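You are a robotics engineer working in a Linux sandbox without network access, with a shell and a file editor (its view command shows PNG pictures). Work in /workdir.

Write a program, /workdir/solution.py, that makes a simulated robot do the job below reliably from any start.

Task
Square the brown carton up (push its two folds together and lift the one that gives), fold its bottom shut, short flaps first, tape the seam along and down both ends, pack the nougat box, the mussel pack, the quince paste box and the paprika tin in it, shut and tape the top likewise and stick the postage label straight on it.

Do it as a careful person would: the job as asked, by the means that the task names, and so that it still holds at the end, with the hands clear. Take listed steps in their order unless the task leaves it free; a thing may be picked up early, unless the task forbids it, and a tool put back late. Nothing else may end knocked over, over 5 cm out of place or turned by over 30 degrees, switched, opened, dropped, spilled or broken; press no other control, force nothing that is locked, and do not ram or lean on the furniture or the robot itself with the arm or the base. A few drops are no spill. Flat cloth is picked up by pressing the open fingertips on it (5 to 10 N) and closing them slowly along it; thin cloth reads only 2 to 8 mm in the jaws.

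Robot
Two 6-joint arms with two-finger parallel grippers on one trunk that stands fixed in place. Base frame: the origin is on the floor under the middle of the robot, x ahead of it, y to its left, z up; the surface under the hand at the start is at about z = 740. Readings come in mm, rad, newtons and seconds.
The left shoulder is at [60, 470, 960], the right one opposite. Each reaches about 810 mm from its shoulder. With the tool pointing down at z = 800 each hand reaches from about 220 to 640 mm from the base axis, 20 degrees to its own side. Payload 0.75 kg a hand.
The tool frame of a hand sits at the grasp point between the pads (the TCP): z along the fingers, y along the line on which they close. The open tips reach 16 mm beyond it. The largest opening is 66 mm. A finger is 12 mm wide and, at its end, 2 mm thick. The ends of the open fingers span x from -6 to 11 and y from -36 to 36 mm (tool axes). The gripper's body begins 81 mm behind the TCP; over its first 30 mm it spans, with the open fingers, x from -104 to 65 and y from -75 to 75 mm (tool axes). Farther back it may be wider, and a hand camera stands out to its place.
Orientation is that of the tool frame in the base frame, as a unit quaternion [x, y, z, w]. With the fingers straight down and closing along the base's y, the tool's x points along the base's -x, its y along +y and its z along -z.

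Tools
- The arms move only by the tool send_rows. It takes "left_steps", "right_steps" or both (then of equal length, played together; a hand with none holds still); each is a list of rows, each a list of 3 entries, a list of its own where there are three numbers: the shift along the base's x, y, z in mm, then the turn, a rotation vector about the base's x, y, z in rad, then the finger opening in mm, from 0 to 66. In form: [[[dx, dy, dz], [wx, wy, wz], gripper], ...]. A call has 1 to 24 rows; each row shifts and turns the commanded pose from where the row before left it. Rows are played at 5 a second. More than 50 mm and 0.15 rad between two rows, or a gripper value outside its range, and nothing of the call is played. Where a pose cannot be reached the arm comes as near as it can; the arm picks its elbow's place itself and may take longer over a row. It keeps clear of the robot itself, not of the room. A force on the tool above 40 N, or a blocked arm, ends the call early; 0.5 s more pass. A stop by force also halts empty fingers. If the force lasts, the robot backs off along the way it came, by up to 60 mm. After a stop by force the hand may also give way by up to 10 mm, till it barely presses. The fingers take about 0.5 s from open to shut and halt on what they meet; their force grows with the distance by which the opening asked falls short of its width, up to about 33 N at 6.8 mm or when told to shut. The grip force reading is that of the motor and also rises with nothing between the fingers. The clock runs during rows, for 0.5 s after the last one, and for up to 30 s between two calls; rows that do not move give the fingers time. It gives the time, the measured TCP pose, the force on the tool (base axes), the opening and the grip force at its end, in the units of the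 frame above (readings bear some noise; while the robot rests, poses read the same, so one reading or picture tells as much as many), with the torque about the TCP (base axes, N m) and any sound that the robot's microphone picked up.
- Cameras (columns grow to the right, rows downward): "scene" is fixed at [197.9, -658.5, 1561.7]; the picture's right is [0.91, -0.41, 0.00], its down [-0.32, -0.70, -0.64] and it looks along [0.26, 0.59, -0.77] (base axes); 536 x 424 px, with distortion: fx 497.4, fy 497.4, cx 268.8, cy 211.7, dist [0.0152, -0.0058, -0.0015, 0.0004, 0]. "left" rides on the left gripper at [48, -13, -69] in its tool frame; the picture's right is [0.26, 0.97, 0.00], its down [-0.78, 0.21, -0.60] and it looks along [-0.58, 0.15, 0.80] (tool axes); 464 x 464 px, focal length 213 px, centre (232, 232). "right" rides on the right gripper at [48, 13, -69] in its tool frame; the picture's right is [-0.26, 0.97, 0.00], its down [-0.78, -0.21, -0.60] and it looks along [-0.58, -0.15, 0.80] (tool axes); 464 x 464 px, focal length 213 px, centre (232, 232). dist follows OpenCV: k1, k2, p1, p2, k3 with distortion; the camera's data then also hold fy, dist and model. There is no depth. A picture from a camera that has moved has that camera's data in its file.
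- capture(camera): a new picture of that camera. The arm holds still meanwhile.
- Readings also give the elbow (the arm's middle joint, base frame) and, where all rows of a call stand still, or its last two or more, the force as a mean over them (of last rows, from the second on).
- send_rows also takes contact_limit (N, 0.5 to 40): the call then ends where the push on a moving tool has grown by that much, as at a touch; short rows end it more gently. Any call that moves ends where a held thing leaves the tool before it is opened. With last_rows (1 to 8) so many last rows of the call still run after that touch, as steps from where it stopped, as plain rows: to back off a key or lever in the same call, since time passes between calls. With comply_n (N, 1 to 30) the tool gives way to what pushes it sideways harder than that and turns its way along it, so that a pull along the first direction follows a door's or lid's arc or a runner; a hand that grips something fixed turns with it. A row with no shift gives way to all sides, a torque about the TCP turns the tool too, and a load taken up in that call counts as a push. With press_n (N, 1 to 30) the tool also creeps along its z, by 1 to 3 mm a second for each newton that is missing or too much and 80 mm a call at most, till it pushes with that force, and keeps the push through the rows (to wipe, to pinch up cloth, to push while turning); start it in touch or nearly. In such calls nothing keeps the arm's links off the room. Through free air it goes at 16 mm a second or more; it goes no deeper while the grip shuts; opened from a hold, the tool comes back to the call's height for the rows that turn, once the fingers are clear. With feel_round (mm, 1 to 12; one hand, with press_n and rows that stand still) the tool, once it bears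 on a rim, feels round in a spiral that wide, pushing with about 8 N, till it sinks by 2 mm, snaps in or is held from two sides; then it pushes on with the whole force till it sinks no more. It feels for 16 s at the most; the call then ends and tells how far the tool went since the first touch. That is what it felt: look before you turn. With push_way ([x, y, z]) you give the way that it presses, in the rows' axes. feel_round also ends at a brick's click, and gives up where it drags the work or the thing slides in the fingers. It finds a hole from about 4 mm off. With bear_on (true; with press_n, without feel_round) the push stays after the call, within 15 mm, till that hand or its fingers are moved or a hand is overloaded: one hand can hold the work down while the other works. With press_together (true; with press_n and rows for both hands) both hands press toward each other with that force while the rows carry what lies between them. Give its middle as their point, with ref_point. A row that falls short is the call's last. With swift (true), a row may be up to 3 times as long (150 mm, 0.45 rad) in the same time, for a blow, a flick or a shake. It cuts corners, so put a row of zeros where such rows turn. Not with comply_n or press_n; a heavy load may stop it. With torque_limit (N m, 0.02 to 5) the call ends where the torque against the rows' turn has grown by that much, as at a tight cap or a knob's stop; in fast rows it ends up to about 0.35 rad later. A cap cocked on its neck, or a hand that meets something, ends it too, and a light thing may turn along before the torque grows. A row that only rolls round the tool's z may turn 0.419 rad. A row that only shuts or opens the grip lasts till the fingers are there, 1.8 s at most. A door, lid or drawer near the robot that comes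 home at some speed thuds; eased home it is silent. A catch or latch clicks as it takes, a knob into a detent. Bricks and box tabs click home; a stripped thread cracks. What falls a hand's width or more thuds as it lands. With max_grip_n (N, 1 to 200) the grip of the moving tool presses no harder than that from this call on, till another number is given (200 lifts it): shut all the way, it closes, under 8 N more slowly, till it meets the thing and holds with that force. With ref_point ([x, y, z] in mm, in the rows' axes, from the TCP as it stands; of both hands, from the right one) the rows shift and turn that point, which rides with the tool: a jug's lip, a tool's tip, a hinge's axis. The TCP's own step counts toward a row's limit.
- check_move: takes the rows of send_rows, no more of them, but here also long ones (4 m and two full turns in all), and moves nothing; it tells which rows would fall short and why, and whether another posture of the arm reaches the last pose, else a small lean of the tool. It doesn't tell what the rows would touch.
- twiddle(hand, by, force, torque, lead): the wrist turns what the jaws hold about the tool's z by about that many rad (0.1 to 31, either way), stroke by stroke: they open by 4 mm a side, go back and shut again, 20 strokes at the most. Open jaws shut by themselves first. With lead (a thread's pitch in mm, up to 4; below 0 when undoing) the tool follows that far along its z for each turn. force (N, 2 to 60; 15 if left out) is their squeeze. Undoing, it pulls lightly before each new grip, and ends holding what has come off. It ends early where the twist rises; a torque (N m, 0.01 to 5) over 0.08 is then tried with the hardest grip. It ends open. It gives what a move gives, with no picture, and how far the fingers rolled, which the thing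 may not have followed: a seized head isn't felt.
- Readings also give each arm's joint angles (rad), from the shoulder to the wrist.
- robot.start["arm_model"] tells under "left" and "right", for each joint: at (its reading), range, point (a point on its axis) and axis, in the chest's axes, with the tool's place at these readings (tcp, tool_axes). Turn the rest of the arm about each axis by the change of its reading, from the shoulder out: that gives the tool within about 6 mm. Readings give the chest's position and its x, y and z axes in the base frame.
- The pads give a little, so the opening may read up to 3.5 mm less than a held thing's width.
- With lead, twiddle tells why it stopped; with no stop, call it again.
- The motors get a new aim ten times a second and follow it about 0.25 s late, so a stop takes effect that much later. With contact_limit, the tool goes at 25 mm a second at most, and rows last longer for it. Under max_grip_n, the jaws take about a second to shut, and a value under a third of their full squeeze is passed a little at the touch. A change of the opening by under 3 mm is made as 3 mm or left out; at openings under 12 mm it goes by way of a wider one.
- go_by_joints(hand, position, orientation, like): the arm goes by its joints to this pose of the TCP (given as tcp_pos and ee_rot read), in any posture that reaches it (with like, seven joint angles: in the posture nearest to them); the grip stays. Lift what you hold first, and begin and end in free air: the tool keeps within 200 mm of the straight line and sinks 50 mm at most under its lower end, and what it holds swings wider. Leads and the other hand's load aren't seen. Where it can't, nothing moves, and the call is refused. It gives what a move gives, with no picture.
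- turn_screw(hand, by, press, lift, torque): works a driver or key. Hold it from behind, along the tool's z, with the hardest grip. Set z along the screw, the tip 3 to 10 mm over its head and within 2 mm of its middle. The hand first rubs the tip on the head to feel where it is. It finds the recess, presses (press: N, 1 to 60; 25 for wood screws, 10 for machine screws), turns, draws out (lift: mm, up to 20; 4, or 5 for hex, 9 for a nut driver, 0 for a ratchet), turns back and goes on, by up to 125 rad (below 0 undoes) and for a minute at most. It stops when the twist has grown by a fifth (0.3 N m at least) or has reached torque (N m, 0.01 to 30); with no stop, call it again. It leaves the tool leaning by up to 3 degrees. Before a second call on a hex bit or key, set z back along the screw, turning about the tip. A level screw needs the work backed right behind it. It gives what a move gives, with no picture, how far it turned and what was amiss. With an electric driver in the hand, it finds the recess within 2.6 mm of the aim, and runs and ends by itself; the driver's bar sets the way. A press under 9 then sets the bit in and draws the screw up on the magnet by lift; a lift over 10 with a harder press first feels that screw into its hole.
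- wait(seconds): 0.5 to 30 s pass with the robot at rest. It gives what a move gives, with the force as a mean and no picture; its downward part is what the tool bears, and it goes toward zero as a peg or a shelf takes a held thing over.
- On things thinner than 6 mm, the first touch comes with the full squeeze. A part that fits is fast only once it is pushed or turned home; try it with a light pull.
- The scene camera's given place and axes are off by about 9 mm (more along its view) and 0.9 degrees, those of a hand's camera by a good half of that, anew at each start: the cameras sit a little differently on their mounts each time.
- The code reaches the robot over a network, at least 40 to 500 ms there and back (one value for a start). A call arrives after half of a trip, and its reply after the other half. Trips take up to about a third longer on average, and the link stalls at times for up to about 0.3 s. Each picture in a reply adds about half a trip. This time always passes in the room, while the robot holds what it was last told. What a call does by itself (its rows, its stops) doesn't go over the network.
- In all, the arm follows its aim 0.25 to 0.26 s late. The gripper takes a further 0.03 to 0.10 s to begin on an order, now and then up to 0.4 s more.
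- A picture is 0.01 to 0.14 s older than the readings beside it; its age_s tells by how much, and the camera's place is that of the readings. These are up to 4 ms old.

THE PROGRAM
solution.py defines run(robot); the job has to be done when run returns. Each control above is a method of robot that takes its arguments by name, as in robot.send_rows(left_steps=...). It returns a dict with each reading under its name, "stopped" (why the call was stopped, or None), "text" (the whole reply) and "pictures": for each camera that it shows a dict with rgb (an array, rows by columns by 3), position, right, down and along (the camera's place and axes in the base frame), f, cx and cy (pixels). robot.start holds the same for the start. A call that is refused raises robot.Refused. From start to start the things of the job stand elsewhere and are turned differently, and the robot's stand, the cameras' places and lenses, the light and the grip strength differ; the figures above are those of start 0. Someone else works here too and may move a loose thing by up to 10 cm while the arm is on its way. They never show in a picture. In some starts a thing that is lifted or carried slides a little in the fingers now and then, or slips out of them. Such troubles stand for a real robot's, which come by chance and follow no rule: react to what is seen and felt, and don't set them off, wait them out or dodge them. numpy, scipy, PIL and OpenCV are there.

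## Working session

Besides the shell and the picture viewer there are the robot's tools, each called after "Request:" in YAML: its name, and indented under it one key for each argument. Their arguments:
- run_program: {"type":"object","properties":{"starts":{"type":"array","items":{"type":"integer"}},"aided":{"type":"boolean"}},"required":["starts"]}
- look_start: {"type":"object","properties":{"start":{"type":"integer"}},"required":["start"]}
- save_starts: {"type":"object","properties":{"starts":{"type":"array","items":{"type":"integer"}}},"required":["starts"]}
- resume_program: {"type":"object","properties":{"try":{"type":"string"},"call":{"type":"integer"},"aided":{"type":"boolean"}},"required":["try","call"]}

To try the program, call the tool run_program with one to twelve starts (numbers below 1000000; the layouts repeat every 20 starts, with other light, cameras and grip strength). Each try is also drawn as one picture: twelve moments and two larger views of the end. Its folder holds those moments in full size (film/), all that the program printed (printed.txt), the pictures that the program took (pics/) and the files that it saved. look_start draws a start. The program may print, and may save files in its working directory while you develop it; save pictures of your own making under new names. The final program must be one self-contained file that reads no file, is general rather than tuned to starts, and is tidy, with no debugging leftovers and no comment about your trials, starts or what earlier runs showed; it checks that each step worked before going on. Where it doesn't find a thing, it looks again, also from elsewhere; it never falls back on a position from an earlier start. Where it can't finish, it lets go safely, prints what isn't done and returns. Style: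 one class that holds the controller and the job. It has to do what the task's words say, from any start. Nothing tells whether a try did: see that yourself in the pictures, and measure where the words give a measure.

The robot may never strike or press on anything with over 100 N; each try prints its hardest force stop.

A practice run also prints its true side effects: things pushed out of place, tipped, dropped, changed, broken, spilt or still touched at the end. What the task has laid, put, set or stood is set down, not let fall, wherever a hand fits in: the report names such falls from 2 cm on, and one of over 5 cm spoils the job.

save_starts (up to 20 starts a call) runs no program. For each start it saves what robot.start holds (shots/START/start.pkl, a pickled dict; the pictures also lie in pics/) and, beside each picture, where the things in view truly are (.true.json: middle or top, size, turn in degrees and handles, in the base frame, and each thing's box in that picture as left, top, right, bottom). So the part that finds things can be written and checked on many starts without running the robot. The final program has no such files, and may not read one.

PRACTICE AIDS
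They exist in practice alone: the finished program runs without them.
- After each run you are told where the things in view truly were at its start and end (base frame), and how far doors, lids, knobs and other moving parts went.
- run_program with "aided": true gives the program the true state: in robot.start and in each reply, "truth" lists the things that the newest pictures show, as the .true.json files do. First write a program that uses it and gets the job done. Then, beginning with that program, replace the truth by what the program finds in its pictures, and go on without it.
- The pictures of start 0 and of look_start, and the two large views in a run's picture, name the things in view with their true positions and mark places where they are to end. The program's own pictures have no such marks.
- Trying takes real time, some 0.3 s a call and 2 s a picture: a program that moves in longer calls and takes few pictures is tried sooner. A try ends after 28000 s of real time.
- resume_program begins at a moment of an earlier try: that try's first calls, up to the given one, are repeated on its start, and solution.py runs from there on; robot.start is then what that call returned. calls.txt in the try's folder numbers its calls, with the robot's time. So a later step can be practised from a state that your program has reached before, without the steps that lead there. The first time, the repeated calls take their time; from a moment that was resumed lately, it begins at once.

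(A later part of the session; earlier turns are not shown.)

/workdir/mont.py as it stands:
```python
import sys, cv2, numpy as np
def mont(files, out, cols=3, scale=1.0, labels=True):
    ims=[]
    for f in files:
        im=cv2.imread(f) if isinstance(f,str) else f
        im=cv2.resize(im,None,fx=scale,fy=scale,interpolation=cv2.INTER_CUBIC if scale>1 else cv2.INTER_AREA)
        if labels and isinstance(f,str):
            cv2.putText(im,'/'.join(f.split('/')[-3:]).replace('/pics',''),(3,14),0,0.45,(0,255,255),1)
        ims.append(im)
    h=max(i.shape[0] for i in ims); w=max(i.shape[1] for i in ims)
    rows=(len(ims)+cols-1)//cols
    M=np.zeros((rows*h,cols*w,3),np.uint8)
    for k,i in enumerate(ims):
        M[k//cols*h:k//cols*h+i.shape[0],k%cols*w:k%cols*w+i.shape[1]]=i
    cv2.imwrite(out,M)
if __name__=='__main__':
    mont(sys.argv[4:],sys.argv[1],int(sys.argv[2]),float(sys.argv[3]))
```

```bash
cd /workdir && sleep 20; cat /tmp/dry.txt; tail -2 v/dry11.txt v/dry16.txt | cut -c1-200; cat src/30_eyes.py
```

```text
    # ------------------------------------------------------------------ looking

    def view(self, camera, picture):
        """A picture with its camera's data, and with the parts that show the robot's arms marked."""
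        focal, centre = vec(picture["f"], picture.get("fy", picture["f"])), vec(picture["cx"], picture["cy"])
        pos, rot = vec(*picture["position"]), np.column_stack([picture[axis] for axis in ("right", "down", "along")])
        view = Record(camera=camera, rgb=picture["rgb"], focal=focal, centre=centre, mount=(pos, rot))
        inside = np.ones(view.rgb.shape[:2], np.float32)
        if "dist" in picture:
            lens = np.array([[focal[0], 0, centre[0]], [0, focal[1], centre[1]], [0, 0, 1]]), vec(*picture["dist"])
            view.rgb, inside = cv2.undistort(view.rgb, *lens), cv2.erode(cv2.undistort(inside, *lens), np.ones((7, 7)))
        if camera in SIDE:
            tool_pos, tool_rot = self.read_pose(camera)
            view.mount, view.joints = ((pos - tool_pos) @ tool_rot, tool_rot.T @ rot), self.reading(camera)
        view.pos, view.rot = true_camera(view, self.errors[camera])
        balls = []
        for hand in SIDE:
            centres, radii, _ = self.balls(hand, self.joints(hand), self.gap(hand))
            upper_arm = np.linspace(shoulder(hand), links(hand, self.joints(hand))[0], 8)
            balls += [np.column_stack([centres, 1.05 * radii + 3]), np.insert(upper_arm, 3, 55, axis=1)]
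        balls = np.vstack(balls)
        view.clear = open_sight(view, balls[:, :3], balls[:, 3]) * (inside > 0.99)
        return self.develop(view) if self.white else view

    def develop(self, view):
        view.pos, view.rot = true_camera(view, self.errors[view.camera])
        white, gain = self.white[view.camera]
        view.tone = (tones(view.rgb) - white) * gain
        view.edges = edge_fields(view)
        return view

    def snapshot(self, camera):
        return self.view(camera, self.call("capture", camera=camera)["pictures"][camera])

    def camera_poses(self, hand, eye, rot):
        """The tool poses that put a hand's camera at places."""
        rot = rot @ self.mount[hand][1].T
        return eye - rot @ self.mount[hand][0], rot

    def peek(self, hand, target, azimuth, elevation=55.0, distance=300.0):
        """Takes a picture of target from about that side of it and that far off."""
        aside, higher, roll = grid([-40, -20, 0, 20, 40], [-12, 0, 12, 24], np.arange(0, 360, 30))
        ways = tilted(np.maximum(90 - elevation - higher, 5), azimuth + aside + 180)
        rot = frame(ways, x=np.cross(ways, Z)) @ spin(Z, roll) @ spin(-X, 16)
        pos, rot = self.camera_poses(hand, target - distance * ways, rot)
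        stroke = self.choose(hand, pos[:, None], rot[:, None], np.abs(aside) / 30 + np.abs(higher) / 15, 40, 15)
        self.begin(stroke, busy=self.pushing())
        return self.snapshot(hand)

    def look(self, target, attempt=0, hands=SIDE, distance=300.0):
        """Pictures of a place from the hands that are free and can get there, and from the scene camera."""
        views = []
        for hand in hands:
            if hand not in self.held and not self.push[hand].any():
                azimuth = 180 + SIDE[hand] * (55, 100, 20)[attempt % 3]
                try:
                    views.append(self.peek(hand, target, azimuth, (55, 62, 70)[attempt % 3], distance))
                except RuntimeError:
                    continue
        return views + [self.snapshot("scene")]

    def survey(self):
        """Looks all over the table, and learns from the pictures how the joints and the cameras are off."""
        self.world["unknown table"] = box((600, 0, TABLE + 40), (2000, 2400, 170))
        self.world["unknown back"] = box((800, 0, TABLE + 110), (400, 2400, 330))
        for hand in SIDE:
            self.mount[hand] = self.view(hand, self.robot.start["pictures"][hand]).mount
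            self.by_joints(hand, self.joints(hand))
        self.rest("right")
        views = []
        for hand in SIDE:
            for *eye, x, y, roll in SURVEY[hand]:
                rot = frame(vec(x, y, TABLE) - eye, y=-X) @ spin(Z, roll)
                self.travel(hand, inverse(hand, *self.camera_poses(hand, vec(*eye), rot)))
                views.append(self.snapshot(hand))
            self.rest(hand)
        views.append(self.snapshot("scene"))
        self.errors = calibrate(views, matches(views))
        self.offset = {hand: self.errors[hand][:6] for hand in SIDE}
        self.white = {camera: colour_cast([v for v in views if v.camera == camera]) for camera in CAMERAS}
        del self.world["unknown table"], self.world["unknown back"]
        self.map_table([self.develop(view) for view in views])

    def map_table(self, views):
        """Finds everything on the table."""
        def find(shape, low, high, z, yaws, tries=4):
            return search(shape, views, low, high, self.table + z, np.arange(*yaws), tries)

        shapes = {name: solid(*GOODS[name]) for name in GOODS}
        fits = {name: find(shape, (180, -250), (720, 500), TRAY, (0, 180, 15)) for name, shape in shapes.items()}
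        heights = [refine(shapes[name], fit.place, views, True, 1).place[2] - TRAY for name, fit in fits.items()]
        shapes["label"], shapes["gun"] = label_shape(), gun_shape()
        fits["label"] = find(shapes["label"], (180, -250), (720, 500), TRAY + FEEDER[2], (0, 360, 12))
        heights += [refine(shapes["label"], fits["label"].place, views, True, 1).place[2] - TRAY - FEEDER[2]] * 2
        fits["gun"] = find(shapes["gun"], (250, -850), (680, -250), TRAY + 29, (0, 360, 10))
        self.table = np.median(heights)
        self.world["table"] = box((600, 0, self.table - 50), (2000, 2400, 100))
        for name, fit in fits.items():
            fit = refine(shapes[name], fit.place + (self.table - TABLE) * vec(0, 0, 1, 0), views, first=1)
            self.note(name, shapes[name], fit.place)
        middle = np.mean([self.things[name].place[:2] for name in (*GOODS, "label")], 0)
        for name, size, near in (("board of goods", (235, 330, TRAY), middle),
                                 ("board of gun", (330, 160, TRAY), self.things["gun"].place[:2])):
            place = find(tray_shape(size), near - 60, near + 60, 0, (0, 180, 6), 8).place
            self.world[name] = box(place[:3] + TRAY / 2 * Z, size, spin(Z, place[3]))
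        basin = find(tray_shape((220, 300, 70), "yellow"), (600, -600), (950, 500), 0, (-30, 30, 6))
        if basin.edge > 0.25:
            for name, size in (("basin", (225, 305, 75)), ("basin cloth", (170, 200, 120))):
                self.world[name] = box(basin.place[:3] + size[2] / 2 * Z, size, spin(Z, basin.place[3]))
        leaflet = find(leaflet_shape(), (480, -600), (850, 300), 0, (-30, 30, 5))
        if leaflet.edge > 0.3:
            self.world["leaflet"] = leaflet_box(leaflet.place)
        self.table_edge = find(table_edge_shape(), (100, -200), (400, -199), 0, (0, 1)).place[0]
        self.place_flat(find(flat_shape(), (250, -550), (680, 150), 0, (0, 360, 6)))

    def note(self, name, shape, place):
        """Records where a thing is."""
        self.things[name] = Record(shape=shape, place=place)
        pos, rot = place[:3], spin(Z, place[3])
        if name == "gun":
            self.world.update(gun_boxes(pos, rot))
        elif name == "label":
            self.world["label"] = box(pos, (*LABEL, 1), rot)
            if pos[2] < self.table + TRAY + FEEDER[2] + 8:
                self.world["feeder"] = box(pos + rot @ vec(26, 0, -FEEDER[2] / 2), FEEDER, rot)
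        else:
            b = shape.boxes[0]
            self.world[name] = box(pos + rot @ b.centre, 2 * b.half, rot @ b.rot)

    def on_board(self, points, names=("goods",)):
        """How far points lie within the rim of a board, seen from above."""
        boards = [self.world["board of " + name] for name in names]
        return -np.min([box_distance(changed(b, half=b.half + 1000 * Z), points) for b in boards], 0)

    def grounded(self, name, place):
        """A thing's place, with the height of what it lies on there."""
        if name == "label":
            return place
        raised = self.within(place) or self.on_board(place[:3], BOARDS) > 0
        return vec(*place[:2], self.table + TRAY * raised + 29 * (name == "gun"), place[3])

    def within(self, place):
        """Whether a place lies, seen from above, within the standing carton's walls."""
        off = np.abs((place[:3] - self.carton.pos) @ self.carton.rot[:, ::2])
        return self.carton.rot[2, 1] > 0.9 and (off < (LENGTH / 2, WIDTH / 2)).all()

    def fit_fallen(self, name, views, near):
        """Finds one of the goods near a point: on any of its sides, lying free or leaning on other things."""
        def find(shape, height, turns):
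            return search(shape, views, near - 190, near + 190, self.table + height, np.arange(0, turns, 12))

        size, colour = GOODS[name]
        rough = [find(shape, height, 180) for shape in sides_up(size, colour) for height in (TRAY, 35, 75)]
        free = best_of(refine(fit.shape, self.grounded(name, fit.place), views) for fit in rough)
        rough += [find(solid(size, colour, 0, pitch), TRAY + size[0] / 2 * np.sin(np.radians(pitch)), 360)
                  for pitch in (45, 75) if size[0] > 80]
        rough.sort(key=lambda fit: -fit.score)
        perched = best_of(fit_leaning(fit, colour, views) for fit in rough[:3])
        sunk = self.table - placed(perched.shape.edges[:, :3], perched.place)[:, 2].min()
        return best_of([free, changed(perched, score=perched.score - 0.08 - max(sunk, 0) / 50)])

    def spot(self, name, views, fell_at=None):
        """Finds a thing again in some views, where it was or not far off; gives how far it has moved, or None."""
        def doubtful(fit, edge):
            return fit.edge < edge or (fit.colour < 0.1 and (fit.edge < 0.58 or norm(fit.place[:2] - thing.place[:2]) > 12))

        thing = self.things[name]
        fit = refine(thing.shape, thing.place, views)
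        if doubtful(fit, 0.5) and name in GOODS and fell_at is not None:
            fit = best_of([fit, self.fit_fallen(name, views, fell_at[:2])])
        elif doubtful(fit, 0.5):
            near, span = (thing.place[:2], 130) if fell_at is None else (fell_at[:2], 190)
            other = search(thing.shape, views, near - span, near + span, thing.place[2], np.arange(0, 360, 12))
            other = refine(thing.shape, self.grounded(name, other.place), views)
            fit = other if other.score > fit.score + 0.07 else fit
        moved = norm(fit.place[:2] - thing.place[:2]) + abs(wrap(fit.place[3] - thing.place[3], 180))
        if doubtful(fit, 0.5 if len(views) == 1 and moved > 15 else 0.38) or fit.score < 0.55:
            return None
        self.note(name, fit.shape, fit.place)
        return moved

    def find_again(self, name, fell_at=None):
        """Looks for a thing from one side after another until it is found; one that fell takes at least two looks."""
        views = []
        for attempt in range(4):
            near = self.things[name].place[:3] if fell_at is None else vec(*fell_at[:2], self.table)
            views += self.look(near, attempt, distance=300 + 30 * attempt)
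            if (attempt or fell_at is None) and self.spot(name, views, near if attempt else None) is not None:
                return
        raise RuntimeError(f"the {name} is not to be found")

    def imagine(self, carton):
        self.world.update(carton_boxes(carton))
        for name, b in self.inside.items():
            self.world["carton with " + name] = box(carton.pos + carton.rot @ b.centre, 2 * b.half, carton.rot @ b.rot)

    def believe(self, carton):
        self.carton = carton
        self.imagine(carton)

    def place_flat(self, fit):
        self.believe(Record(pos=fit.place[:3] + BOARD * Z, rot=spin(Z, fit.place[3]), angle=0.0, flaps=np.zeros((2, 4))))

    def see_flat(self):
        """Finds the carton while it lies flat; tells whether it does."""
        near, views = self.carton.pos[:2], []
        for attempt in range(2):
            views += self.look(vec(*near, self.table), attempt, distance=340)
            yaws = heading(self.carton.rot[:, 0]) + np.arange(-48, 49, 6)
            fit = search(flat_shape(), views, near - 130, near + 130, self.table, yaws)
            if fit.edge > 0.42 and fit.colour > 0.2:
                self.place_flat(fit)
                return True
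        return False

    def see_carton(self, hands=SIDE, **freedom):
        """Finds the carton, which should be much as it is thought to be."""
        self.believe(set_on(self.carton, self.table))
        views = []
        for attempt, (reach, swing) in enumerate(((64 if len(self.taped) > 1 else 24, 12), (72, 28))):
            views += self.look(self.carton.pos + 30 * Z, attempt, hands, 320)
            carton = self.match_carton([self.carton], views, reach=reach, swing=swing, **freedom)
            if carton.score > (LIKELY if attempt else SURE):
                self.believe(carton)
                return carton
        raise RuntimeError("the carton is not as it should be")

    def check_carton(self, views):
        """Raises an error if the views show the carton elsewhere than it is thought to be.

        Where a closer look has just put the carton back at the same place, that counts.
        """
        def differ(one, other):
            return norm(carton_points(one) - carton_points(other)).mean() > 9

        carton = self.match_carton([self.carton], views, reach=0, swing=0)
        if carton.score < LIKELY and (self.doubted is None or differ(self.doubted, self.carton)):
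            other = self.match_carton([self.carton], views, reach=104, swing=20)
            carton = other if other.score > carton.score + 0.1 else carton
        if carton.score > SURE and differ(carton, self.carton):
            self.doubted = self.carton
            self.believe(carton)
            raise RuntimeError("the carton has moved")

    def see_anyhow(self, before, *midway):
        """Finds the carton when it may be as it should be after a step, as it was midway or before, or have fallen."""
        guesses = [self.carton, *midway] + [before] * (before is not self.carton)
        if any(guess.angle < 60 and abs(guess.rot[2, 1]) < 0.5 for guess in guesses) and self.see_flat():
            return
        guesses = [set_on(changed(guess, angle=max(guess.angle, 45.0)), self.table) for guess in guesses]
        fallen = [set_on(way, self.table) for way in tipped(guesses[-1])]
        freedom = dict(loose={BOTTOM, TOP} - self.taped, shear=20 * (before.flaps[BOTTOM].max() < 60))
        self.world["carton somewhere"] = box(before.pos, (300, 300, 2 * (self.table + 250 - before.pos[2])))
        views = []
        try:
            for attempt, (reach, swing) in enumerate(((48, 12), (96, 28), (136, 44), (136, 92))):
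                views += self.look(before.pos * [1, 1, 0] + (self.table + 100) * Z, attempt, distance=360)
                best = self.match_carton(guesses, views, reach=reach, swing=swing, **freedom)
                if attempt and best.score < SURE:
                    other = self.match_carton(fallen, views, reach=reach, swing=swing)
                    best = other if other.score > best.score + 0.04 else best
                if best.score > (SURE if attempt < 3 else LIKELY):
                    self.believe(best)
                    return
        finally:
            del self.world["carton somewhere"]
        raise RuntimeError("the carton is not to be found")

    def match_carton(self, guesses, views, **freedom):
        """The best fit near any of the guesses; of several, one counts more or less as the bottom's tape shows on it."""
        fits = [fit_carton(guess, views, **freedom) for guess in guesses]
        if len(fits) > 1 and BOTTOM in self.sealed:
            fits = [changed(fit, score=fit.score + 0.08 * np.sum(np.array(tape_shares(fit, BOTTOM, views)) - 0.5)) for fit in fits]
        return best_of(fits)tail: option used in invalid context -- 2
```

```bash
cd /workdir && for i in $(seq 30); do [ -s /tmp/dry.txt ] && break; sleep 4; done; cat /tmp/dry.txt
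```

```text
11: end t 1289 calls 668 cpu 103  | 416,-202,-82:17.6  414,-234,-74:0.2  417,-157,-27:15.5  407,-179,6:5.9  411,-132,-5:3.9  401,-295,-1:16.8  420,-151,-26:9.6  402,-156,2:5.6  
16: end t 1278 calls 666 cpu 124  | 436,-296,-56:9.9  380,-263,-81:0.3  380,-185,-20:7.6  363,-215,1:10.4  364,-171,-0:4.6  392,-383,-7:19.0  368,-217,-28:5.9  388,-265,-22:1.8  
```

Request:
run_program:
  starts: [300,302,304,306,308,310,312,314,316,318]

```text
start 300: the program ran to its end; ended at 1616 s after 819 calls; force stops 0; side effects: none; picture: runs/155_start300/film.png
truly, at the start (base frame, mm): nougat box middle [327.0, 102.0, 759.0], turned -87.0 degrees; brown carton inside top [463.0, -183.0, 816.0], turned -124.0 degrees; mussel pack middle [412.0, 118.0, 762.0], turned -92.0 degrees; quince paste box middle [514.0, -6.0, 766.0], turned -93.0 degrees; paprika tin middle [394.0, -7.0, 781.0], turned -83.0 degrees; postage label middle [527.0, 120.0, 823.0], turned -89.0 degrees; parcel board middle [453.0, 69.0, 744.0], turned -89.0 degrees; brown carton back bottom flap middle [346.0, -278.0, 751.0], turned to 0.0 degrees (shut 90.0, open 0.0); brown carton front bottom flap middle [428.0, -158.0, 742.0], turned to 0.0 degrees (shut 90.0, open 0.0); brown carton left bottom flap middle [450.0, -134.0, 748.0], turned to 0.0 degrees (shut 90.0, open 0.0); brown carton back wall middle [416.0, -326.0, 751.0], turned to 178.0 degrees (shut 90.0, open 0.0); label feeder middle [553.0, 120.0, 785.0], turned -89.0 degrees; brown carton left wall middle [517.0, -179.0, 748.0], turned to 2.0 degrees (shut 90.0, open 0.0); brown carton back top flap middle [486.0, -374.0, 751.0], turned to 0.0 degrees (shut 90.0, open 0.0); brown carton front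 top flap middle [568.0, -254.0, 742.0], turned to 0.0 degrees (shut 90.0, open 0.0); brown carton left top flap middle [584.0, -225.0, 748.0], turned to 0.0 degrees (shut 90.0, open 0.0)
truly, at the end (base frame, mm): brown carton middle [322.0, -277.0, 790.0], turned 145.0 degrees; postage label middle [386.0, -192.0, 840.0], turned -127.0 degrees; red tape gun middle [454.0, -578.0, 777.0], turned 2.0 degrees; brown carton front top flap middle [343.0, -247.0, 838.0], turned to 90.3 degrees (shut 90.0, open 0.0); tape gun board middle [450.0, -588.0, 744.0], turned -87.0 degrees; brown carton left top flap middle [420.0, -257.0, 834.0], turned to 90.0 degrees (shut 90.0, open 0.0); brown carton left wall middle [451.0, -278.0, 790.0], turned to 88.5 degrees (shut 90.0, open 0.0); brown carton back top flap middle [384.0, -184.0, 838.0], turned to 90.1 degrees (shut 90.0, open 0.0); brown carton right top flap middle [307.0, -175.0, 834.0], turned to 90.0 degrees (shut 90.0, open 0.0); brown carton right wall middle [277.0, -154.0, 790.0], turned to 88.5 degrees (shut 90.0, open 0.0)
truly, parts that move: brown carton back bottom flap turns from 90 (shut) to 0 (open) degrees: 0 at the start, -10.6 to 90 on the way, 90 at the end; brown carton front bottom flap turns from 90 (shut) to 0 (open) degrees: 0 at the start, -2.3 to 90.5 on the way, 90 at the end; brown carton left bottom flap turns from 90 (shut) to 0 (open) degrees: 0 at the start, 0 to 152.9 on the way, 89.7 at the end; brown carton back wall turns from 90 (shut) to 0 (open) degrees: 178 at the start, 45 to 178 on the way, 91.5 at the end; brown carton left wall turns from 90 (shut) to 0 (open) degrees: 2 at the start, 2 to 135 on the way, 88.5 at the end; brown carton back top flap turns from 90 (shut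) to 0 (open) degrees: 0 at the start, -87.4 to 90.1 on the way, 90.1 at the end; brown carton front top flap turns from 90 (shut) to 0 (open) degrees: 0 at the start, -90.5 to 90.5 on the way, 90.3 at the end; brown carton left top flap turns from 90 (shut) to 0 (open) degrees: 0 at the start, -3.4 to 142.3 on the way, 90 at the end
seal: the right hand cannot get there

start 302: the program ran to its end; ended at 1435 s after 753 calls; force stops 0; side effects: none; picture: runs/155_start302/film.png
truly, at the start (base frame, mm): brown carton middle [450.0, -105.0, 742.0], turned -74.0 degrees; nougat box middle [337.0, 97.0, 759.0], turned -7.0 degrees; brown carton inside top [410.0, -117.0, 816.0], turned -74.0 degrees; mussel pack middle [335.0, 184.0, 762.0], turned -12.0 degrees; quince paste box middle [474.0, 263.0, 766.0], turned -13.0 degrees; paprika tin middle [456.0, 145.0, 781.0], turned -3.0 degrees; postage label middle [353.0, 297.0, 823.0], turned -9.0 degrees; brown carton front bottom flap middle [369.0, -128.0, 742.0], turned to 0.0 degrees (shut 90.0, open 0.0); brown carton left bottom flap middle [363.0, -96.0, 748.0], turned to 0.0 degrees (shut 90.0, open 0.0); brown carton back bottom flap middle [409.0, -268.0, 751.0], turned to 0.0 degrees (shut 90.0, open 0.0); brown carton left wall middle [441.0, -74.0, 748.0], turned to 2.0 degrees (shut 90.0, open 0.0); brown carton back wall middle [490.0, -244.0, 751.0], turned to 178.0 degrees (shut 90.0, open 0.0); label feeder middle [357.0, 323.0, 785.0], turned -9.0 degrees; parcel board middle [391.0, 215.0, 744.0], turned -9.0 degrees; brown carton left top flap middle [519.0, -51.0, 748.0], turned to 0.0 degrees (shut 90.0, open 0.0); brown carton front top flap middle [532.0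, -81.0, 742.0], turned to 0.0 degrees (shut 90.0, open 0.0)
truly, at the end (base frame, mm): brown carton middle [361.0, -222.0, 790.0], turned 163.0 degrees; postage label middle [392.0, -126.0, 840.0], turned -109.0 degrees; red tape gun middle [430.0, -506.0, 777.0], turned -3.0 degrees; tape gun board middle [426.0, -520.0, 744.0], turned -94.0 degrees; label feeder middle [357.0, 323.0, 785.0], turned -9.0 degrees; brown carton front top flap middle [372.0, -187.0, 838.0], turned to 90.3 degrees (shut 90.0, open 0.0); brown carton left top flap middle [448.0, -171.0, 834.0], turned to 90.0 degrees (shut 90.0, open 0.0); brown carton right top flap middle [315.0, -130.0, 834.0], turned to 90.1 degrees (shut 90.0, open 0.0); parcel board middle [391.0, 215.0, 744.0], turned -9.0 degrees
truly, parts that move: brown carton front bottom flap turns from 90 (shut) to 0 (open) degrees: 0 at the start, -0.1 to 90.7 on the way, 90 at the end; brown carton left bottom flap turns from 90 (shut) to 0 (open) degrees: 0 at the start, 0 to 153.4 on the way, 89.7 at the end; brown carton back bottom flap turns from 90 (shut) to 0 (open) degrees: 0 at the start, -1.5 to 90.4 on the way, 90.2 at the end; brown carton left wall turns from 90 (shut) to 0 (open) degrees: 2 at the start, 2 to 135 on the way, 89.1 at the end; brown carton back wall turns from 90 (shut) to 0 (open) degrees: 178 at the start, 45 to 178 on the way, 90.9 at the end; brown carton left top flap turns from 90 (shut) to 0 (open) degrees: 0 at the start, -1 to 142.4 on the way, 90 at the end; brown carton front top flap turns from 90 (shut) to 0 (open) degrees: 0 at the start, -92.5 to 90.5 on the way, 90.3 at the end; brown carton back top flap turns from 90 (shut) to 0 (open) degrees: 0 at the start, -89 to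 90.4 on the way, 90.3 at the end

start 304: the program ran to its end; ended at 1374 s after 790 calls; force stops 0; side effects: none; picture: runs/155_start304/film.png
truly, at the start (base frame, mm): brown carton middle [343.0, -103.0, 742.0], turned -78.0 degrees; nougat box middle [286.0, 214.0, 759.0], turned -87.0 degrees; brown carton inside top [302.0, -112.0, 816.0], turned -78.0 degrees; mussel pack middle [371.0, 230.0, 762.0], turned -92.0 degrees; quince paste box middle [472.0, 106.0, 766.0], turned -93.0 degrees; paprika tin middle [352.0, 104.0, 781.0], turned -83.0 degrees; postage label middle [486.0, 231.0, 823.0], turned -89.0 degrees; brown carton left wall middle [336.0, -71.0, 748.0], turned to 2.0 degrees (shut 90.0, open 0.0); brown carton left bottom flap middle [257.0, -89.0, 748.0], turned to 0.0 degrees (shut 90.0, open 0.0); brown carton front bottom flap middle [260.0, -121.0, 742.0], turned to 0.0 degrees (shut 90.0, open 0.0); brown carton left top flap middle [416.0, -54.0, 748.0], turned to 0.0 degrees (shut 90.0, open 0.0); brown carton front top flap middle [426.0, -85.0, 742.0], turned to 0.0 degrees (shut 90.0, open 0.0); brown carton back wall middle [374.0, -245.0, 751.0], turned to 178.0 degrees (shut 90.0, open 0.0); brown carton back bottom flap middle [291.0, -263.0, 751.0], turned to 0.0 degrees (shut 90.0, open 0.0); brown carton back top flap middle [457.0, -227.0, 751.0], turned to 0.0 degrees (shut 90.0, open 0.0); label feeder middle [512.0, 231.0, 785.0], turned -89.0 degrees
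truly, at the end (base frame, mm): brown carton middle [350.0, -213.0, 790.0], turned 157.0 degrees; postage label middle [395.0, -116.0, 840.0], turned -113.0 degrees; red tape gun middle [419.0, -483.0, 777.0], turned 0.0 degrees; tape gun board middle [419.0, -492.0, 744.0], turned -89.0 degrees; brown carton front top flap middle [365.0, -179.0, 838.0], turned to 90.3 degrees (shut 90.0, open 0.0); brown carton left top flap middle [442.0, -172.0, 834.0], turned to 90.0 degrees (shut 90.0, open 0.0)
truly, parts that move: brown carton left wall turns from 90 (shut) to 0 (open) degrees: 2 at the start, 2 to 135 on the way, 88.5 at the end; brown carton left bottom flap turns from 90 (shut) to 0 (open) degrees: 0 at the start, 0 to 153.4 on the way, 89.7 at the end; brown carton front bottom flap turns from 90 (shut) to 0 (open) degrees: 0 at the start, -4.3 to 90.4 on the way, 90 at the end; brown carton left top flap turns from 90 (shut) to 0 (open) degrees: 0 at the start, -1.1 to 142.8 on the way, 90 at the end; brown carton front top flap turns from 90 (shut) to 0 (open) degrees: 0 at the start, -91.3 to 90.5 on the way, 90.3 at the end; brown carton back wall turns from 90 (shut) to 0 (open) degrees: 178 at the start, 45 to 178 on the way, 91.5 at the end; brown carton back bottom flap turns from 90 (shut) to 0 (open) degrees: 0 at the start, -10.5 to 90.3 on the way, 90 at the end; brown carton back top flap turns from 90 (shut) to 0 (open) degrees: 0 at the start, -87.4 to 90.3 on the way, 90.1 at the end
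pack_next: the quince paste box was missed

start 306: the program ran to its end; ended at 1441 s after 796 calls; force stops 0; side effects: none; picture: runs/155_start306/film.png
truly, at the start (base frame, mm): brown carton middle [431.0, -128.0, 742.0], turned -90.0 degrees; nougat box middle [572.0, 200.0, 759.0], turned 87.0 degrees; brown carton inside top [388.0, -128.0, 816.0], turned -90.0 degrees; mussel pack middle [486.0, 193.0, 762.0], turned 82.0 degrees; quince paste box middle [398.0, 326.0, 766.0], turned 81.0 degrees; paprika tin middle [518.0, 315.0, 781.0], turned 91.0 degrees; postage label middle [372.0, 203.0, 823.0], turned 85.0 degrees; label feeder middle [346.0, 206.0, 785.0], turned 85.0 degrees; brown carton left bottom flap middle [349.0, -95.0, 748.0], turned to 0.0 degrees (shut 90.0, open 0.0); brown carton front bottom flap middle [345.0, -128.0, 742.0], turned to 0.0 degrees (shut 90.0, open 0.0); brown carton left wall middle [431.0, -95.0, 748.0], turned to 2.0 degrees (shut 90.0, open 0.0); parcel board middle [451.0, 246.0, 744.0], turned 85.0 degrees; brown carton left top flap middle [512.0, -95.0, 748.0], turned to 0.0 degrees (shut 90.0, open 0.0); brown carton back bottom flap middle [345.0, -273.0, 751.0], turned to 0.0 degrees (shut 90.0, open 0.0); brown carton front top flap middle [516.0, -128.0, 742.0], turned to 0.0 degrees (shut 90.0, open 0.0); brown carton back wall middle [431.0, -273.0, 751.0], turned to 178.0 degrees (shut 90.0, open 0.0)
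truly, at the end (base frame, mm): brown carton middle [356.0, -135.0, 790.0], turned 179.0 degrees; postage label middle [356.0, -27.0, 840.0], turned 91.0 degrees; red tape gun middle [466.0, -475.0, 777.0], turned 1.0 degrees; tape gun board middle [460.0, -490.0, 744.0], turned -90.0 degrees; label feeder middle [346.0, 205.0, 785.0], turned 85.0 degrees; parcel board middle [451.0, 246.0, 744.0], turned 85.0 degrees
truly, parts that move: brown carton left bottom flap turns from 90 (shut) to 0 (open) degrees: 0 at the start, 0 to 152.5 on the way, 89.7 at the end; brown carton front bottom flap turns from 90 (shut) to 0 (open) degrees: 0 at the start, -0.1 to 90.4 on the way, 90 at the end; brown carton left wall turns from 90 (shut) to 0 (open) degrees: 2 at the start, 2 to 135 on the way, 89 at the end; brown carton left top flap turns from 90 (shut) to 0 (open) degrees: 0 at the start, -0.7 to 142.6 on the way, 89.9 at the end; brown carton back bottom flap turns from 90 (shut) to 0 (open) degrees: 0 at the start, -9.4 to 90.3 on the way, 90 at the end; brown carton front top flap turns from 90 (shut) to 0 (open) degrees: 0 at the start, -93 to 90.4 on the way, 90.3 at the end; brown carton back wall turns from 90 (shut) to 0 (open) degrees: 178 at the start, 45 to 178 on the way, 91 at the end; brown carton back top flap turns from 90 (shut) to 0 (open) degrees: 0 at the start, -85.6 to 90 on the way, 90 at the end
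pack_next: no hand can take the paprika tin

start 308: the program ran to its end; ended at 4179 s after 1879 calls; force stops 0; side effects: none; picture: runs/155_start308/film.png
truly, at the start (base frame, mm): nougat box middle [348.0, 215.0, 759.0], turned -91.0 degrees; brown carton inside top [429.0, -106.0, 816.0], turned -113.0 degrees; mussel pack middle [434.0, 226.0, 762.0], turned -96.0 degrees; quince paste box middle [528.0, 96.0, 766.0], turned -97.0 degrees; paprika tin middle [408.0, 102.0, 781.0], turned -87.0 degrees; postage label middle [549.0, 220.0, 823.0], turned -93.0 degrees; brown carton back bottom flap middle [334.0, -223.0, 751.0], turned to 0.0 degrees (shut 90.0, open 0.0); brown carton front bottom flap middle [390.0, -90.0, 742.0], turned to 0.0 degrees (shut 90.0, open 0.0); brown carton right bottom flap middle [325.0, -255.0, 744.0], turned to -0.0 degrees (shut 90.0, open 0.0); brown carton left bottom flap middle [406.0, -61.0, 748.0], turned to 0.0 degrees (shut 90.0, open 0.0); brown carton back wall middle [412.0, -256.0, 751.0], turned to 178.0 degrees (shut 90.0, open 0.0); brown carton right wall middle [399.0, -286.0, 744.0], turned to 2.0 degrees (shut 90.0, open 0.0); brown carton left wall middle [481.0, -92.0, 748.0], turned to 2.0 degrees (shut 90.0, open 0.0); brown carton back top flap middle [490.0, -289.0, 751.0], turned to 0.0 degrees (shut 90.0, open 0.0); parcel board middle [471.0, 174.0, 744.0], turned -93.0 degrees; brown carton right top flap middle [474.0, -318.0, 744.0], turned to -0.0 degrees (shut 90.0, open 0.0)
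truly, at the end (base frame, mm): brown carton middle [349.0, -217.0, 790.0], turned 156.0 degrees; postage label middle [393.0, -118.0, 840.0], turned -116.0 degrees; red tape gun middle [456.0, -527.0, 777.0], turned 11.0 degrees; tape gun board middle [457.0, -536.0, 744.0], turned -77.0 degrees; brown carton front top flap middle [364.0, -183.0, 838.0], turned to 90.2 degrees (shut 90.0, open 0.0)
truly, parts that move: brown carton back bottom flap turns from 90 (shut) to 0 (open) degrees: 0 at the start, -1.5 to 90.4 on the way, 90 at the end; brown carton front bottom flap turns from 90 (shut) to 0 (open) degrees: 0 at the start, -0.1 to 90.4 on the way, 90 at the end; brown carton right bottom flap turns from 90 (shut) to 0 (open) degrees: -0 at the start, -0 to 151.5 on the way, 89.7 at the end; brown carton left bottom flap turns from 90 (shut) to 0 (open) degrees: 0 at the start, 0 to 153.6 on the way, 89.7 at the end; brown carton back wall turns from 90 (shut) to 0 (open) degrees: 178 at the start, 45 to 178 on the way, 91.4 at the end; brown carton right wall turns from 90 (shut) to 0 (open) degrees: 2 at the start, 2 to 135 on the way, 88.6 at the end; brown carton left wall turns from 90 (shut) to 0 (open) degrees: 2 at the start, 2 to 135 on the way, 88.6 at the end; brown carton back top flap turns from 90 (shut) to 0 (open) degrees: 0 at the start, -84.5 to 90.6 on the way, 90.1 at the end
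seal: the tape does not reach down both ends
pack_next: stopped in row 4 (left hand): the held thing left the tool; the commanded pose is now the measured one
seal: the tape did not take
seal: the tape does not reach down both ends
seal: the tape did not take
seal: the tape does not reach down both ends
seal: the tape does not reach down both ends
seal: the tape does not reach down both ends
seal: the tape does not reach down both ends
seal: the tape does not reach down both ends
Looking afresh, as the end is not shut and taped.
seal: the tape did not take
seal: the tape does not reach down both ends

start 310: the program ran to its end; ended at 6249 s after 3879 calls; force stops 0; side effects: none; picture: runs/155_start310/film.png
truly, at the start (base frame, mm): brown carton middle [330.0, -305.0, 742.0], turned -73.0 degrees; nougat box middle [332.0, -79.0, 759.0], turned -7.0 degrees; brown carton inside top [290.0, -317.0, 816.0], turned -73.0 degrees; mussel pack middle [330.0, 7.0, 762.0], turned -12.0 degrees; quince paste box middle [470.0, 86.0, 766.0], turned -13.0 degrees; paprika tin middle [451.0, -32.0, 781.0], turned -3.0 degrees; postage label middle [348.0, 121.0, 823.0], turned -9.0 degrees; label feeder middle [353.0, 147.0, 785.0], turned -9.0 degrees; parcel board middle [386.0, 39.0, 744.0], turned -9.0 degrees; brown carton left bottom flap middle [243.0, -297.0, 748.0], turned to 0.0 degrees (shut 90.0, open 0.0); brown carton front bottom flap middle [249.0, -330.0, 742.0], turned to 0.0 degrees (shut 90.0, open 0.0); brown carton left wall middle [320.0, -273.0, 748.0], turned to 2.0 degrees (shut 90.0, open 0.0); brown carton back bottom flap middle [291.0, -468.0, 751.0], turned to 0.0 degrees (shut 90.0, open 0.0); brown carton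 back wall middle [373.0, -443.0, 751.0], turned to 178.0 degrees (shut 90.0, open 0.0); brown carton left top flap middle [398.0, -249.0, 748.0], turned to 0.0 degrees (shut 90.0, open 0.0); brown carton front top flap middle [411.0, -279.0, 742.0], turned to 0.0 degrees (shut 90.0, open 0.0)
truly, at the end (base frame, mm): brown carton middle [368.0, -324.0, 790.0], turned 173.0 degrees; postage label middle [379.0, -218.0, 840.0], turned -97.0 degrees; red tape gun middle [395.0, -654.0, 777.0], turned 5.0 degrees; brown carton front top flap middle [372.0, -288.0, 838.0], turned to 90.5 degrees (shut 90.0, open 0.0); tape gun board middle [388.0, -662.0, 744.0], turned -83.0 degrees; brown carton right top flap middle [306.0, -242.0, 832.0], turned to 92.6 degrees (shut 90.0, open 0.0); brown carton left top flap middle [445.0, -259.0, 833.0], turned to 91.9 degrees (shut 90.0, open 0.0); brown carton right wall middle [269.0, -238.0, 790.0], turned to 89.1 degrees (shut 90.0, open 0.0); brown carton back top flap middle [379.0, -213.0, 838.0], turned to 90.5 degrees (shut 90.0, open 0.0); label feeder middle [363.0, 165.0, 785.0], turned 2.0 degrees
truly, parts that move: brown carton left bottom flap turns from 90 (shut) to 0 (open) degrees: 0 at the start, 0 to 152.7 on the way, 89.7 at the end; brown carton front bottom flap turns from 90 (shut) to 0 (open) degrees: 0 at the start, -0.5 to 90.5 on the way, 90 at the end; brown carton left wall turns from 90 (shut) to 0 (open) degrees: 2 at the start, 2 to 135 on the way, 89.1 at the end; brown carton back bottom flap turns from 90 (shut) to 0 (open) degrees: 0 at the start, -1.5 to 90.3 on the way, 90 at the end; brown carton back wall turns from 90 (shut) to 0 (open) degrees: 178 at the start, 45 to 178 on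 the way, 90.9 at the end; brown carton left top flap turns from 90 (shut) to 0 (open) degrees: 0 at the start, -0.5 to 142.4 on the way, 91.9 at the end; brown carton front top flap turns from 90 (shut) to 0 (open) degrees: 0 at the start, -94.6 to 90.7 on the way, 90.5 at the end; brown carton back top flap turns from 90 (shut) to 0 (open) degrees: 0 at the start, -86.7 to 90.5 on the way, 90.5 at the end
pack_next: the right hand cannot get there
pack_next: the right hand cannot get there
seal: the right hand cannot get there
Looking afresh, as the end is not shut and taped.
Looking afresh, as the end is not shut and taped.

start 312: the program ran to its end; ended at 1826 s after 831 calls; force stops 0; side effects: none; picture: runs/155_start312/film.png
truly, at the start (base frame, mm): brown carton middle [464.0, -161.0, 742.0], turned -56.0 degrees; nougat box middle [624.0, 145.0, 759.0], turned 90.0 degrees; brown carton inside top [430.0, -184.0, 816.0], turned -56.0 degrees; mussel pack middle [539.0, 133.0, 762.0], turned 85.0 degrees; quince paste box middle [443.0, 261.0, 766.0], turned 84.0 degrees; paprika tin middle [563.0, 257.0, 781.0], turned 94.0 degrees; postage label middle [424.0, 137.0, 823.0], turned 88.0 degrees; label feeder middle [398.0, 138.0, 785.0], turned 88.0 degrees; parcel board middle [501.0, 184.0, 744.0], turned 88.0 degrees; brown carton left bottom flap middle [379.0, -179.0, 748.0], turned to 0.0 degrees (shut 90.0, open 0.0); brown carton front bottom flap middle [394.0, -209.0, 742.0], turned to 0.0 degrees (shut 90.0, open 0.0); brown carton left wall middle [446.0, -134.0, 748.0], turned to 2.0 degrees (shut 90.0, open 0.0); brown carton left top flap middle [513.0, -88.0, 748.0], turned to 0.0 degrees (shut 90.0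, open 0.0); brown carton front top flap middle [535.0, -113.0, 742.0], turned to 0.0 degrees (shut 90.0, open 0.0); brown carton back bottom flap middle [476.0, -328.0, 751.0], turned to 0.0 degrees (shut 90.0, open 0.0)
truly, at the end (base frame, mm): brown carton middle [404.0, -112.0, 790.0], turned 174.0 degrees; postage label middle [412.0, -3.0, 840.0], turned 86.0 degrees; red tape gun middle [512.0, -581.0, 777.0], turned 11.0 degrees; tape gun board middle [511.0, -588.0, 744.0], turned -78.0 degrees
truly, parts that move: brown carton left bottom flap turns from 90 (shut) to 0 (open) degrees: 0 at the start, 0 to 153 on the way, 89.7 at the end; brown carton front bottom flap turns from 90 (shut) to 0 (open) degrees: 0 at the start, 0 to 90.5 on the way, 90 at the end; brown carton left wall turns from 90 (shut) to 0 (open) degrees: 2 at the start, 2 to 135 on the way, 88.8 at the end; brown carton left top flap turns from 90 (shut) to 0 (open) degrees: 0 at the start, -0.1 to 142.4 on the way, 90 at the end; brown carton front top flap turns from 90 (shut) to 0 (open) degrees: 0 at the start, -92.5 to 90.6 on the way, 90.3 at the end; brown carton back bottom flap turns from 90 (shut) to 0 (open) degrees: 0 at the start, -1.5 to 90.3 on the way, 90 at the end; brown carton back wall turns from 90 (shut) to 0 (open) degrees: 178 at the start, 45 to 178 on the way, 91.2 at the end; brown carton back top flap turns from 90 (shut) to 0 (open) degrees: 0 at the start, -88.5 to 90.4 on the way, 90.3 at the end
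spread: the carton has moved
pack_next: no hand can take the mussel pack

start 314: the program ran to its end; ended at 1623 s after 816 calls; force stops 0; side effects: none; picture: runs/155_start314/film.png
truly, at the start (base frame, mm): brown carton middle [390.0, -66.0, 742.0], turned -104.0 degrees; nougat box middle [501.0, 395.0, 759.0], turned 174.0 degrees; brown carton inside top [349.0, -56.0, 816.0], turned -104.0 degrees; mussel pack middle [504.0, 309.0, 762.0], turned 169.0 degrees; quince paste box middle [366.0, 227.0, 766.0], turned 168.0 degrees; paprika tin middle [383.0, 346.0, 781.0], turned 178.0 degrees; postage label middle [488.0, 195.0, 823.0], turned 172.0 degrees; brown carton left bottom flap middle [320.0, -15.0, 748.0], turned to 0.0 degrees (shut 90.0, open 0.0); brown carton left wall middle [398.0, -35.0, 748.0], turned to 2.0 degrees (shut 90.0, open 0.0); brown carton front bottom flap middle [308.0, -45.0, 742.0], turned to 0.0 degrees (shut 90.0, open 0.0); brown carton left top flap middle [477.0, -54.0, 748.0], turned to 0.0 degrees (shut 90.0, open 0.0); brown carton front top flap middle [473.0, -87.0, 742.0], turned to 0.0 degrees (shut 90.0, open 0.0); brown carton back wall middle [355.0, -207.0, 751.0], turned to 178.0 degrees (shut 90.0, open 0.0); brown carton back bottom flap middle [272.0, -186.0, 751.0], turned to 0.0 degrees (shut 90.0, open 0.0); brown carton back top flap middle [437.0, -228.0, 751.0], turned to 0.0 degrees (shut 90.0, open 0.0); parcel board middle [449.0, 276.0, 744.0], turned 172.0 degrees
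truly, at the end (base frame, mm): brown carton middle [375.0, -188.0, 790.0], turned 167.0 degrees; postage label middle [385.0, -80.0, 840.0], turned 79.0 degrees; red tape gun middle [439.0, -474.0, 777.0], turned 13.0 degrees; tape gun board middle [433.0, -484.0, 744.0], turned -77.0 degrees; parcel board middle [449.0, 276.0, 744.0], turned 172.0 degrees; brown carton front top flap middle [384.0, -152.0, 838.0], turned to 90.3 degrees (shut 90.0, open 0.0)
truly, parts that move: brown carton left bottom flap turns from 90 (shut) to 0 (open) degrees: 0 at the start, 0 to 151 on the way, 89.7 at the end; brown carton left wall turns from 90 (shut) to 0 (open) degrees: 2 at the start, 2 to 135 on the way, 88.8 at the end; brown carton front bottom flap turns from 90 (shut) to 0 (open) degrees: 0 at the start, 0 to 90.4 on the way, 90.1 at the end; brown carton left top flap turns from 90 (shut) to 0 (open) degrees: 0 at the start, -0.7 to 142.7 on the way, 90 at the end; brown carton front top flap turns from 90 (shut) to 0 (open) degrees: 0 at the start, -92 to 90.6 on the way, 90.3 at the end; brown carton back wall turns from 90 (shut) to 0 (open) degrees: 178 at the start, 45 to 178 on the way, 91.2 at the end; brown carton back bottom flap turns from 90 (shut) to 0 (open) degrees: 0 at the start, -1.5 to 90.4 on the way, 90 at the end; brown carton back top flap turns from 90 (shut) to 0 (open) degrees: 0 at the start, -83.5 to 90.3 on the way, 90.2 at the end

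start 316: the program ran to its end; ended at 1637 s after 963 calls; force stops 0; side effects: none; picture: runs/155_start316/film.png
truly, at the start (base frame, mm): brown carton middle [479.0, -261.0, 742.0], turned -100.0 degrees; nougat box middle [578.0, 4.0, 759.0], turned 89.0 degrees; brown carton inside top [438.0, -253.0, 816.0], turned -100.0 degrees; mussel pack middle [492.0, -6.0, 762.0], turned 84.0 degrees; quince paste box middle [399.0, 124.0, 766.0], turned 83.0 degrees; paprika tin middle [519.0, 118.0, 781.0], turned 93.0 degrees; postage label middle [377.0, 0.0, 823.0], turned 87.0 degrees; label feeder middle [351.0, 2.0, 785.0], turned 87.0 degrees; parcel board middle [455.0, 46.0, 744.0], turned 87.0 degrees; brown carton front bottom flap middle [396.0, -246.0, 742.0], turned to 0.0 degrees (shut 90.0, open 0.0); brown carton left bottom flap middle [405.0, -214.0, 748.0], turned to 0.0 degrees (shut 90.0, open 0.0); brown carton back bottom flap middle [370.0, -388.0, 751.0], turned to 0.0 degrees (shut 90.0, open 0.0); brown carton left wall middle [485.0, -229.0, 748.0], turned to 2.0 degrees (shut 90.0, open 0.0); brown carton back wall middle [454.0, -404.0, 751.0], turned to 178.0 degrees (shut 90.0, open 0.0); brown carton left top flap middle [565.0, -243.0, 748.0], turned to 0.0 degrees (shut 90.0, open 0.0); brown carton front top flap middle [563.0, -276.0, 742.0], turned to 0.0 degrees (shut 90.0, open 0.0)
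truly, at the end (base frame, mm): brown carton middle [351.0, -300.0, 790.0], turned 156.0 degrees; postage label middle [369.0, -261.0, 840.0], turned 63.0 degrees; brown carton front top flap middle [366.0, -266.0, 838.0], turned to 90.6 degrees (shut 90.0, open 0.0); red tape gun middle [451.0, -628.0, 777.0], turned 4.0 degrees; tape gun board middle [450.0, -637.0, 744.0], turned -84.0 degrees; brown carton left top flap middle [444.0, -260.0, 831.0], turned to 94.6 degrees (shut 90.0, open 0.0); brown carton right top flap middle [317.0, -202.0, 832.0], turned to 93.3 degrees (shut 90.0, open 0.0); brown carton back top flap middle [394.0, -196.0, 838.0], turned to 90.5 degrees (shut 90.0, open 0.0); brown carton front bottom flap middle [366.0, -266.0, 742.0], turned to 90.0 degrees (shut 90.0, open 0.0); brown carton right wall middle [283.0, -188.0, 790.0], turned to 88.7 degrees (shut 90.0, open 0.0)
truly, parts that move: brown carton front bottom flap turns from 90 (shut) to 0 (open) degrees: 0 at the start, -0.3 to 90.4 on the way, 90 at the end; brown carton left bottom flap turns from 90 (shut) to 0 (open) degrees: 0 at the start, 0 to 152.7 on the way, 89.7 at the end; brown carton back bottom flap turns from 90 (shut) to 0 (open) degrees: 0 at the start, -9.1 to 90.1 on the way, 90 at the end; brown carton left wall turns from 90 (shut) to 0 (open) degrees: 2 at the start, 2 to 135 on the way, 88.7 at the end; brown carton back wall turns from 90 (shut) to 0 (open) degrees: 178 at the start, 45 to 178 on the way, 91.3 at the end; brown carton left top flap turns from 90 (shut) to 0 (open) degrees: 0 at the start, -1.5 to 142.7 on the way, 94.6 at the end; brown carton front top flap turns from 90 (shut) to 0 (open) degrees: 0 at the start, -92.7 to 90.9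 on the way, 90.6 at the end; brown carton back top flap turns from 90 (shut) to 0 (open) degrees: 0 at the start, -86.9 to 90.7 on the way, 90.5 at the end
open_up: the left hand cannot get there

start 318: the program ran to its end; ended at 1395 s after 754 calls; force stops 0; side effects: none; picture: runs/155_start318/film.png
truly, at the start (base frame, mm): brown carton middle [464.0, -231.0, 742.0], turned -86.0 degrees; nougat box middle [439.0, 231.0, 759.0], turned -177.0 degrees; brown carton inside top [422.0, -233.0, 816.0], turned -86.0 degrees; mussel pack middle [455.0, 146.0, 762.0], turned 178.0 degrees; quince paste box middle [332.0, 44.0, 766.0], turned 177.0 degrees; paprika tin middle [330.0, 163.0, 781.0], turned -173.0 degrees; postage label middle [457.0, 31.0, 823.0], turned -179.0 degrees; parcel board middle [406.0, 105.0, 744.0], turned -179.0 degrees; label feeder middle [458.0, 5.0, 785.0], turned -179.0 degrees; brown carton left bottom flap middle [381.0, -203.0, 748.0], turned to 0.0 degrees (shut 90.0, open 0.0); brown carton front bottom flap middle [379.0, -236.0, 742.0], turned to 0.0 degrees (shut 90.0, open 0.0); brown carton left wall middle [462.0, -198.0, 748.0], turned to 2.0 degrees (shut 90.0, open 0.0); brown carton back bottom flap middle [389.0, -381.0, 751.0], turned to 0.0 degrees (shut 90.0, open 0.0); brown carton left top flap middle [543.0, -193.0, 748.0], turned to 0.0 degrees (shut 90.0, open 0.0); brown carton front top flap middle [549.0, -225.0, 742.0], turned to 0.0 degrees (shut 90.0, open 0.0); brown carton back wall middle [473.0, -375.0, 751.0], turned to 178.0 degrees (shut 90.0, open 0.0)
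truly, at the end (base frame, mm): brown carton middle [366.0, -263.0, 790.0], turned 154.0 degrees; postage label middle [408.0, -173.0, 840.0], turned -118.0 degrees; red tape gun middle [475.0, -613.0, 777.0], turned 1.0 degrees; tape gun board middle [469.0, -618.0, 744.0], turned -85.0 degrees; brown carton front top flap middle [382.0, -230.0, 838.0], turned to 90.3 degrees (shut 90.0, open 0.0); brown carton left top flap middle [460.0, -227.0, 834.0], turned to 90.2 degrees (shut 90.0, open 0.0); brown carton right top flap middle [335.0, -164.0, 834.0], turned to 90.4 degrees (shut 90.0, open 0.0); brown carton left wall middle [493.0, -243.0, 790.0], turned to 88.6 degrees (shut 90.0, open 0.0); brown carton back top flap middle [412.0, -162.0, 838.0], turned to 90.3 degrees (shut 90.0, open 0.0)
truly, parts that move: brown carton left bottom flap turns from 90 (shut) to 0 (open) degrees: 0 at the start, 0 to 153 on the way, 89.7 at the end; brown carton front bottom flap turns from 90 (shut) to 0 (open) degrees: 0 at the start, 0 to 90.4 on the way, 90 at the end; brown carton left wall turns from 90 (shut) to 0 (open) degrees: 2 at the start, 2 to 135 on the way, 88.6 at the end; brown carton back bottom flap turns from 90 (shut) to 0 (open) degrees: 0 at the start, -1.5 to 90.3 on the way, 90 at the end; brown carton left top flap turns from 90 (shut) to 0 (open) degrees: 0 at the start, -0.7 to 142.5 on the way, 90.2 at the end; brown carton front top flap turns from 90 (shut) to 0 (open) degrees: 0 at the start, -90.7 to 90.4 on the way, 90.3 at the end; brown carton back wall turns from 90 (shut) to 0 (open) degrees: 178 at the start, 45 to 178 on the way, 91.4 at the end; brown carton back top flap turns from 90 (shut) to 0 (open) degrees: 0 at the start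, -88.3 to 90.4 on the way, 90.3 at the end
```

```bash
cd /workdir; cmp solution.py old/solution_155.py && echo same; ls runs | tail -12; cat tp.py
```

```text
same
153_start271
154_start271
155_start300
155_start302
155_start304
155_start306
155_start308
155_start310
155_start312
155_start314
155_start316
155_start318
"""tp.py near|far|both RUNS: the close looks at the tape"""
import glob,os,sys,json,numpy as np,cv2
from mont import mont
out=[]
for r in sys.argv[2:]:
  for d in sorted(glob.glob('/workdir/runs/'+r)):
    fs=sorted(glob.glob(d+'/pics/*.json'),key=lambda f:int(os.path.basename(f).split('_')[0]))
    J=[json.load(open(f)) for f in fs]; N=[int(os.path.basename(f).split('_')[0]) for f in fs]
    for i in range(3,len(fs)-1):
        if 'right' in fs[i] and 'right' in fs[i+1] and 'scene' in fs[i-1] and N[i+1]-N[i]<12 and all(900<J[k]['position'][2]<1110 for k in (i,i+1)) and 150<J[i]['position'][0]-J[i+1]['position'][0] and J[i]['along'][0]<0:
            for k in {'near':[i+1],'far':[i],'both':[i,i+1]}[sys.argv[1]]:
                im=cv2.imread(fs[k][:-4]+'png')[40:300,80:380].copy()
                cv2.putText(im,'%s %d'%(d.split('/')[-1].replace('start',''),N[k]),(3,14),0,0.5,(0,255,255),1); out.append(im)
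print(len(out)); mont(out,'/workdir/v/m.png',6,1)
```

```bash
cd /workdir && export OMP_NUM_THREADS=1 OPENBLAS_NUM_THREADS=1; python3 tp.py both '155_start30[0246]' '155_start312' && cp v/m.png v/t_a.png; python3 tp.py both '155_start31[0468]' && cp v/m.png v/t_b.png; python3 tp.py both '155_start308' && cp v/m.png v/t_c.png; ls runs/155_start308 runs/155_start308/film
```

```text
20
16
20
runs/155_start308:
calls.txt
film
film.png
pics
printed.txt
solution.py

runs/155_start308/film:
00_0s.png
01_1072s.png
02_2007s.png
03_2441s.png
04_2736s.png
05_3130s.png
06_3427s.png
07_3721s.png
08_3854s.png
09_3895s.png
10_4083s.png
11_4179s.png
```

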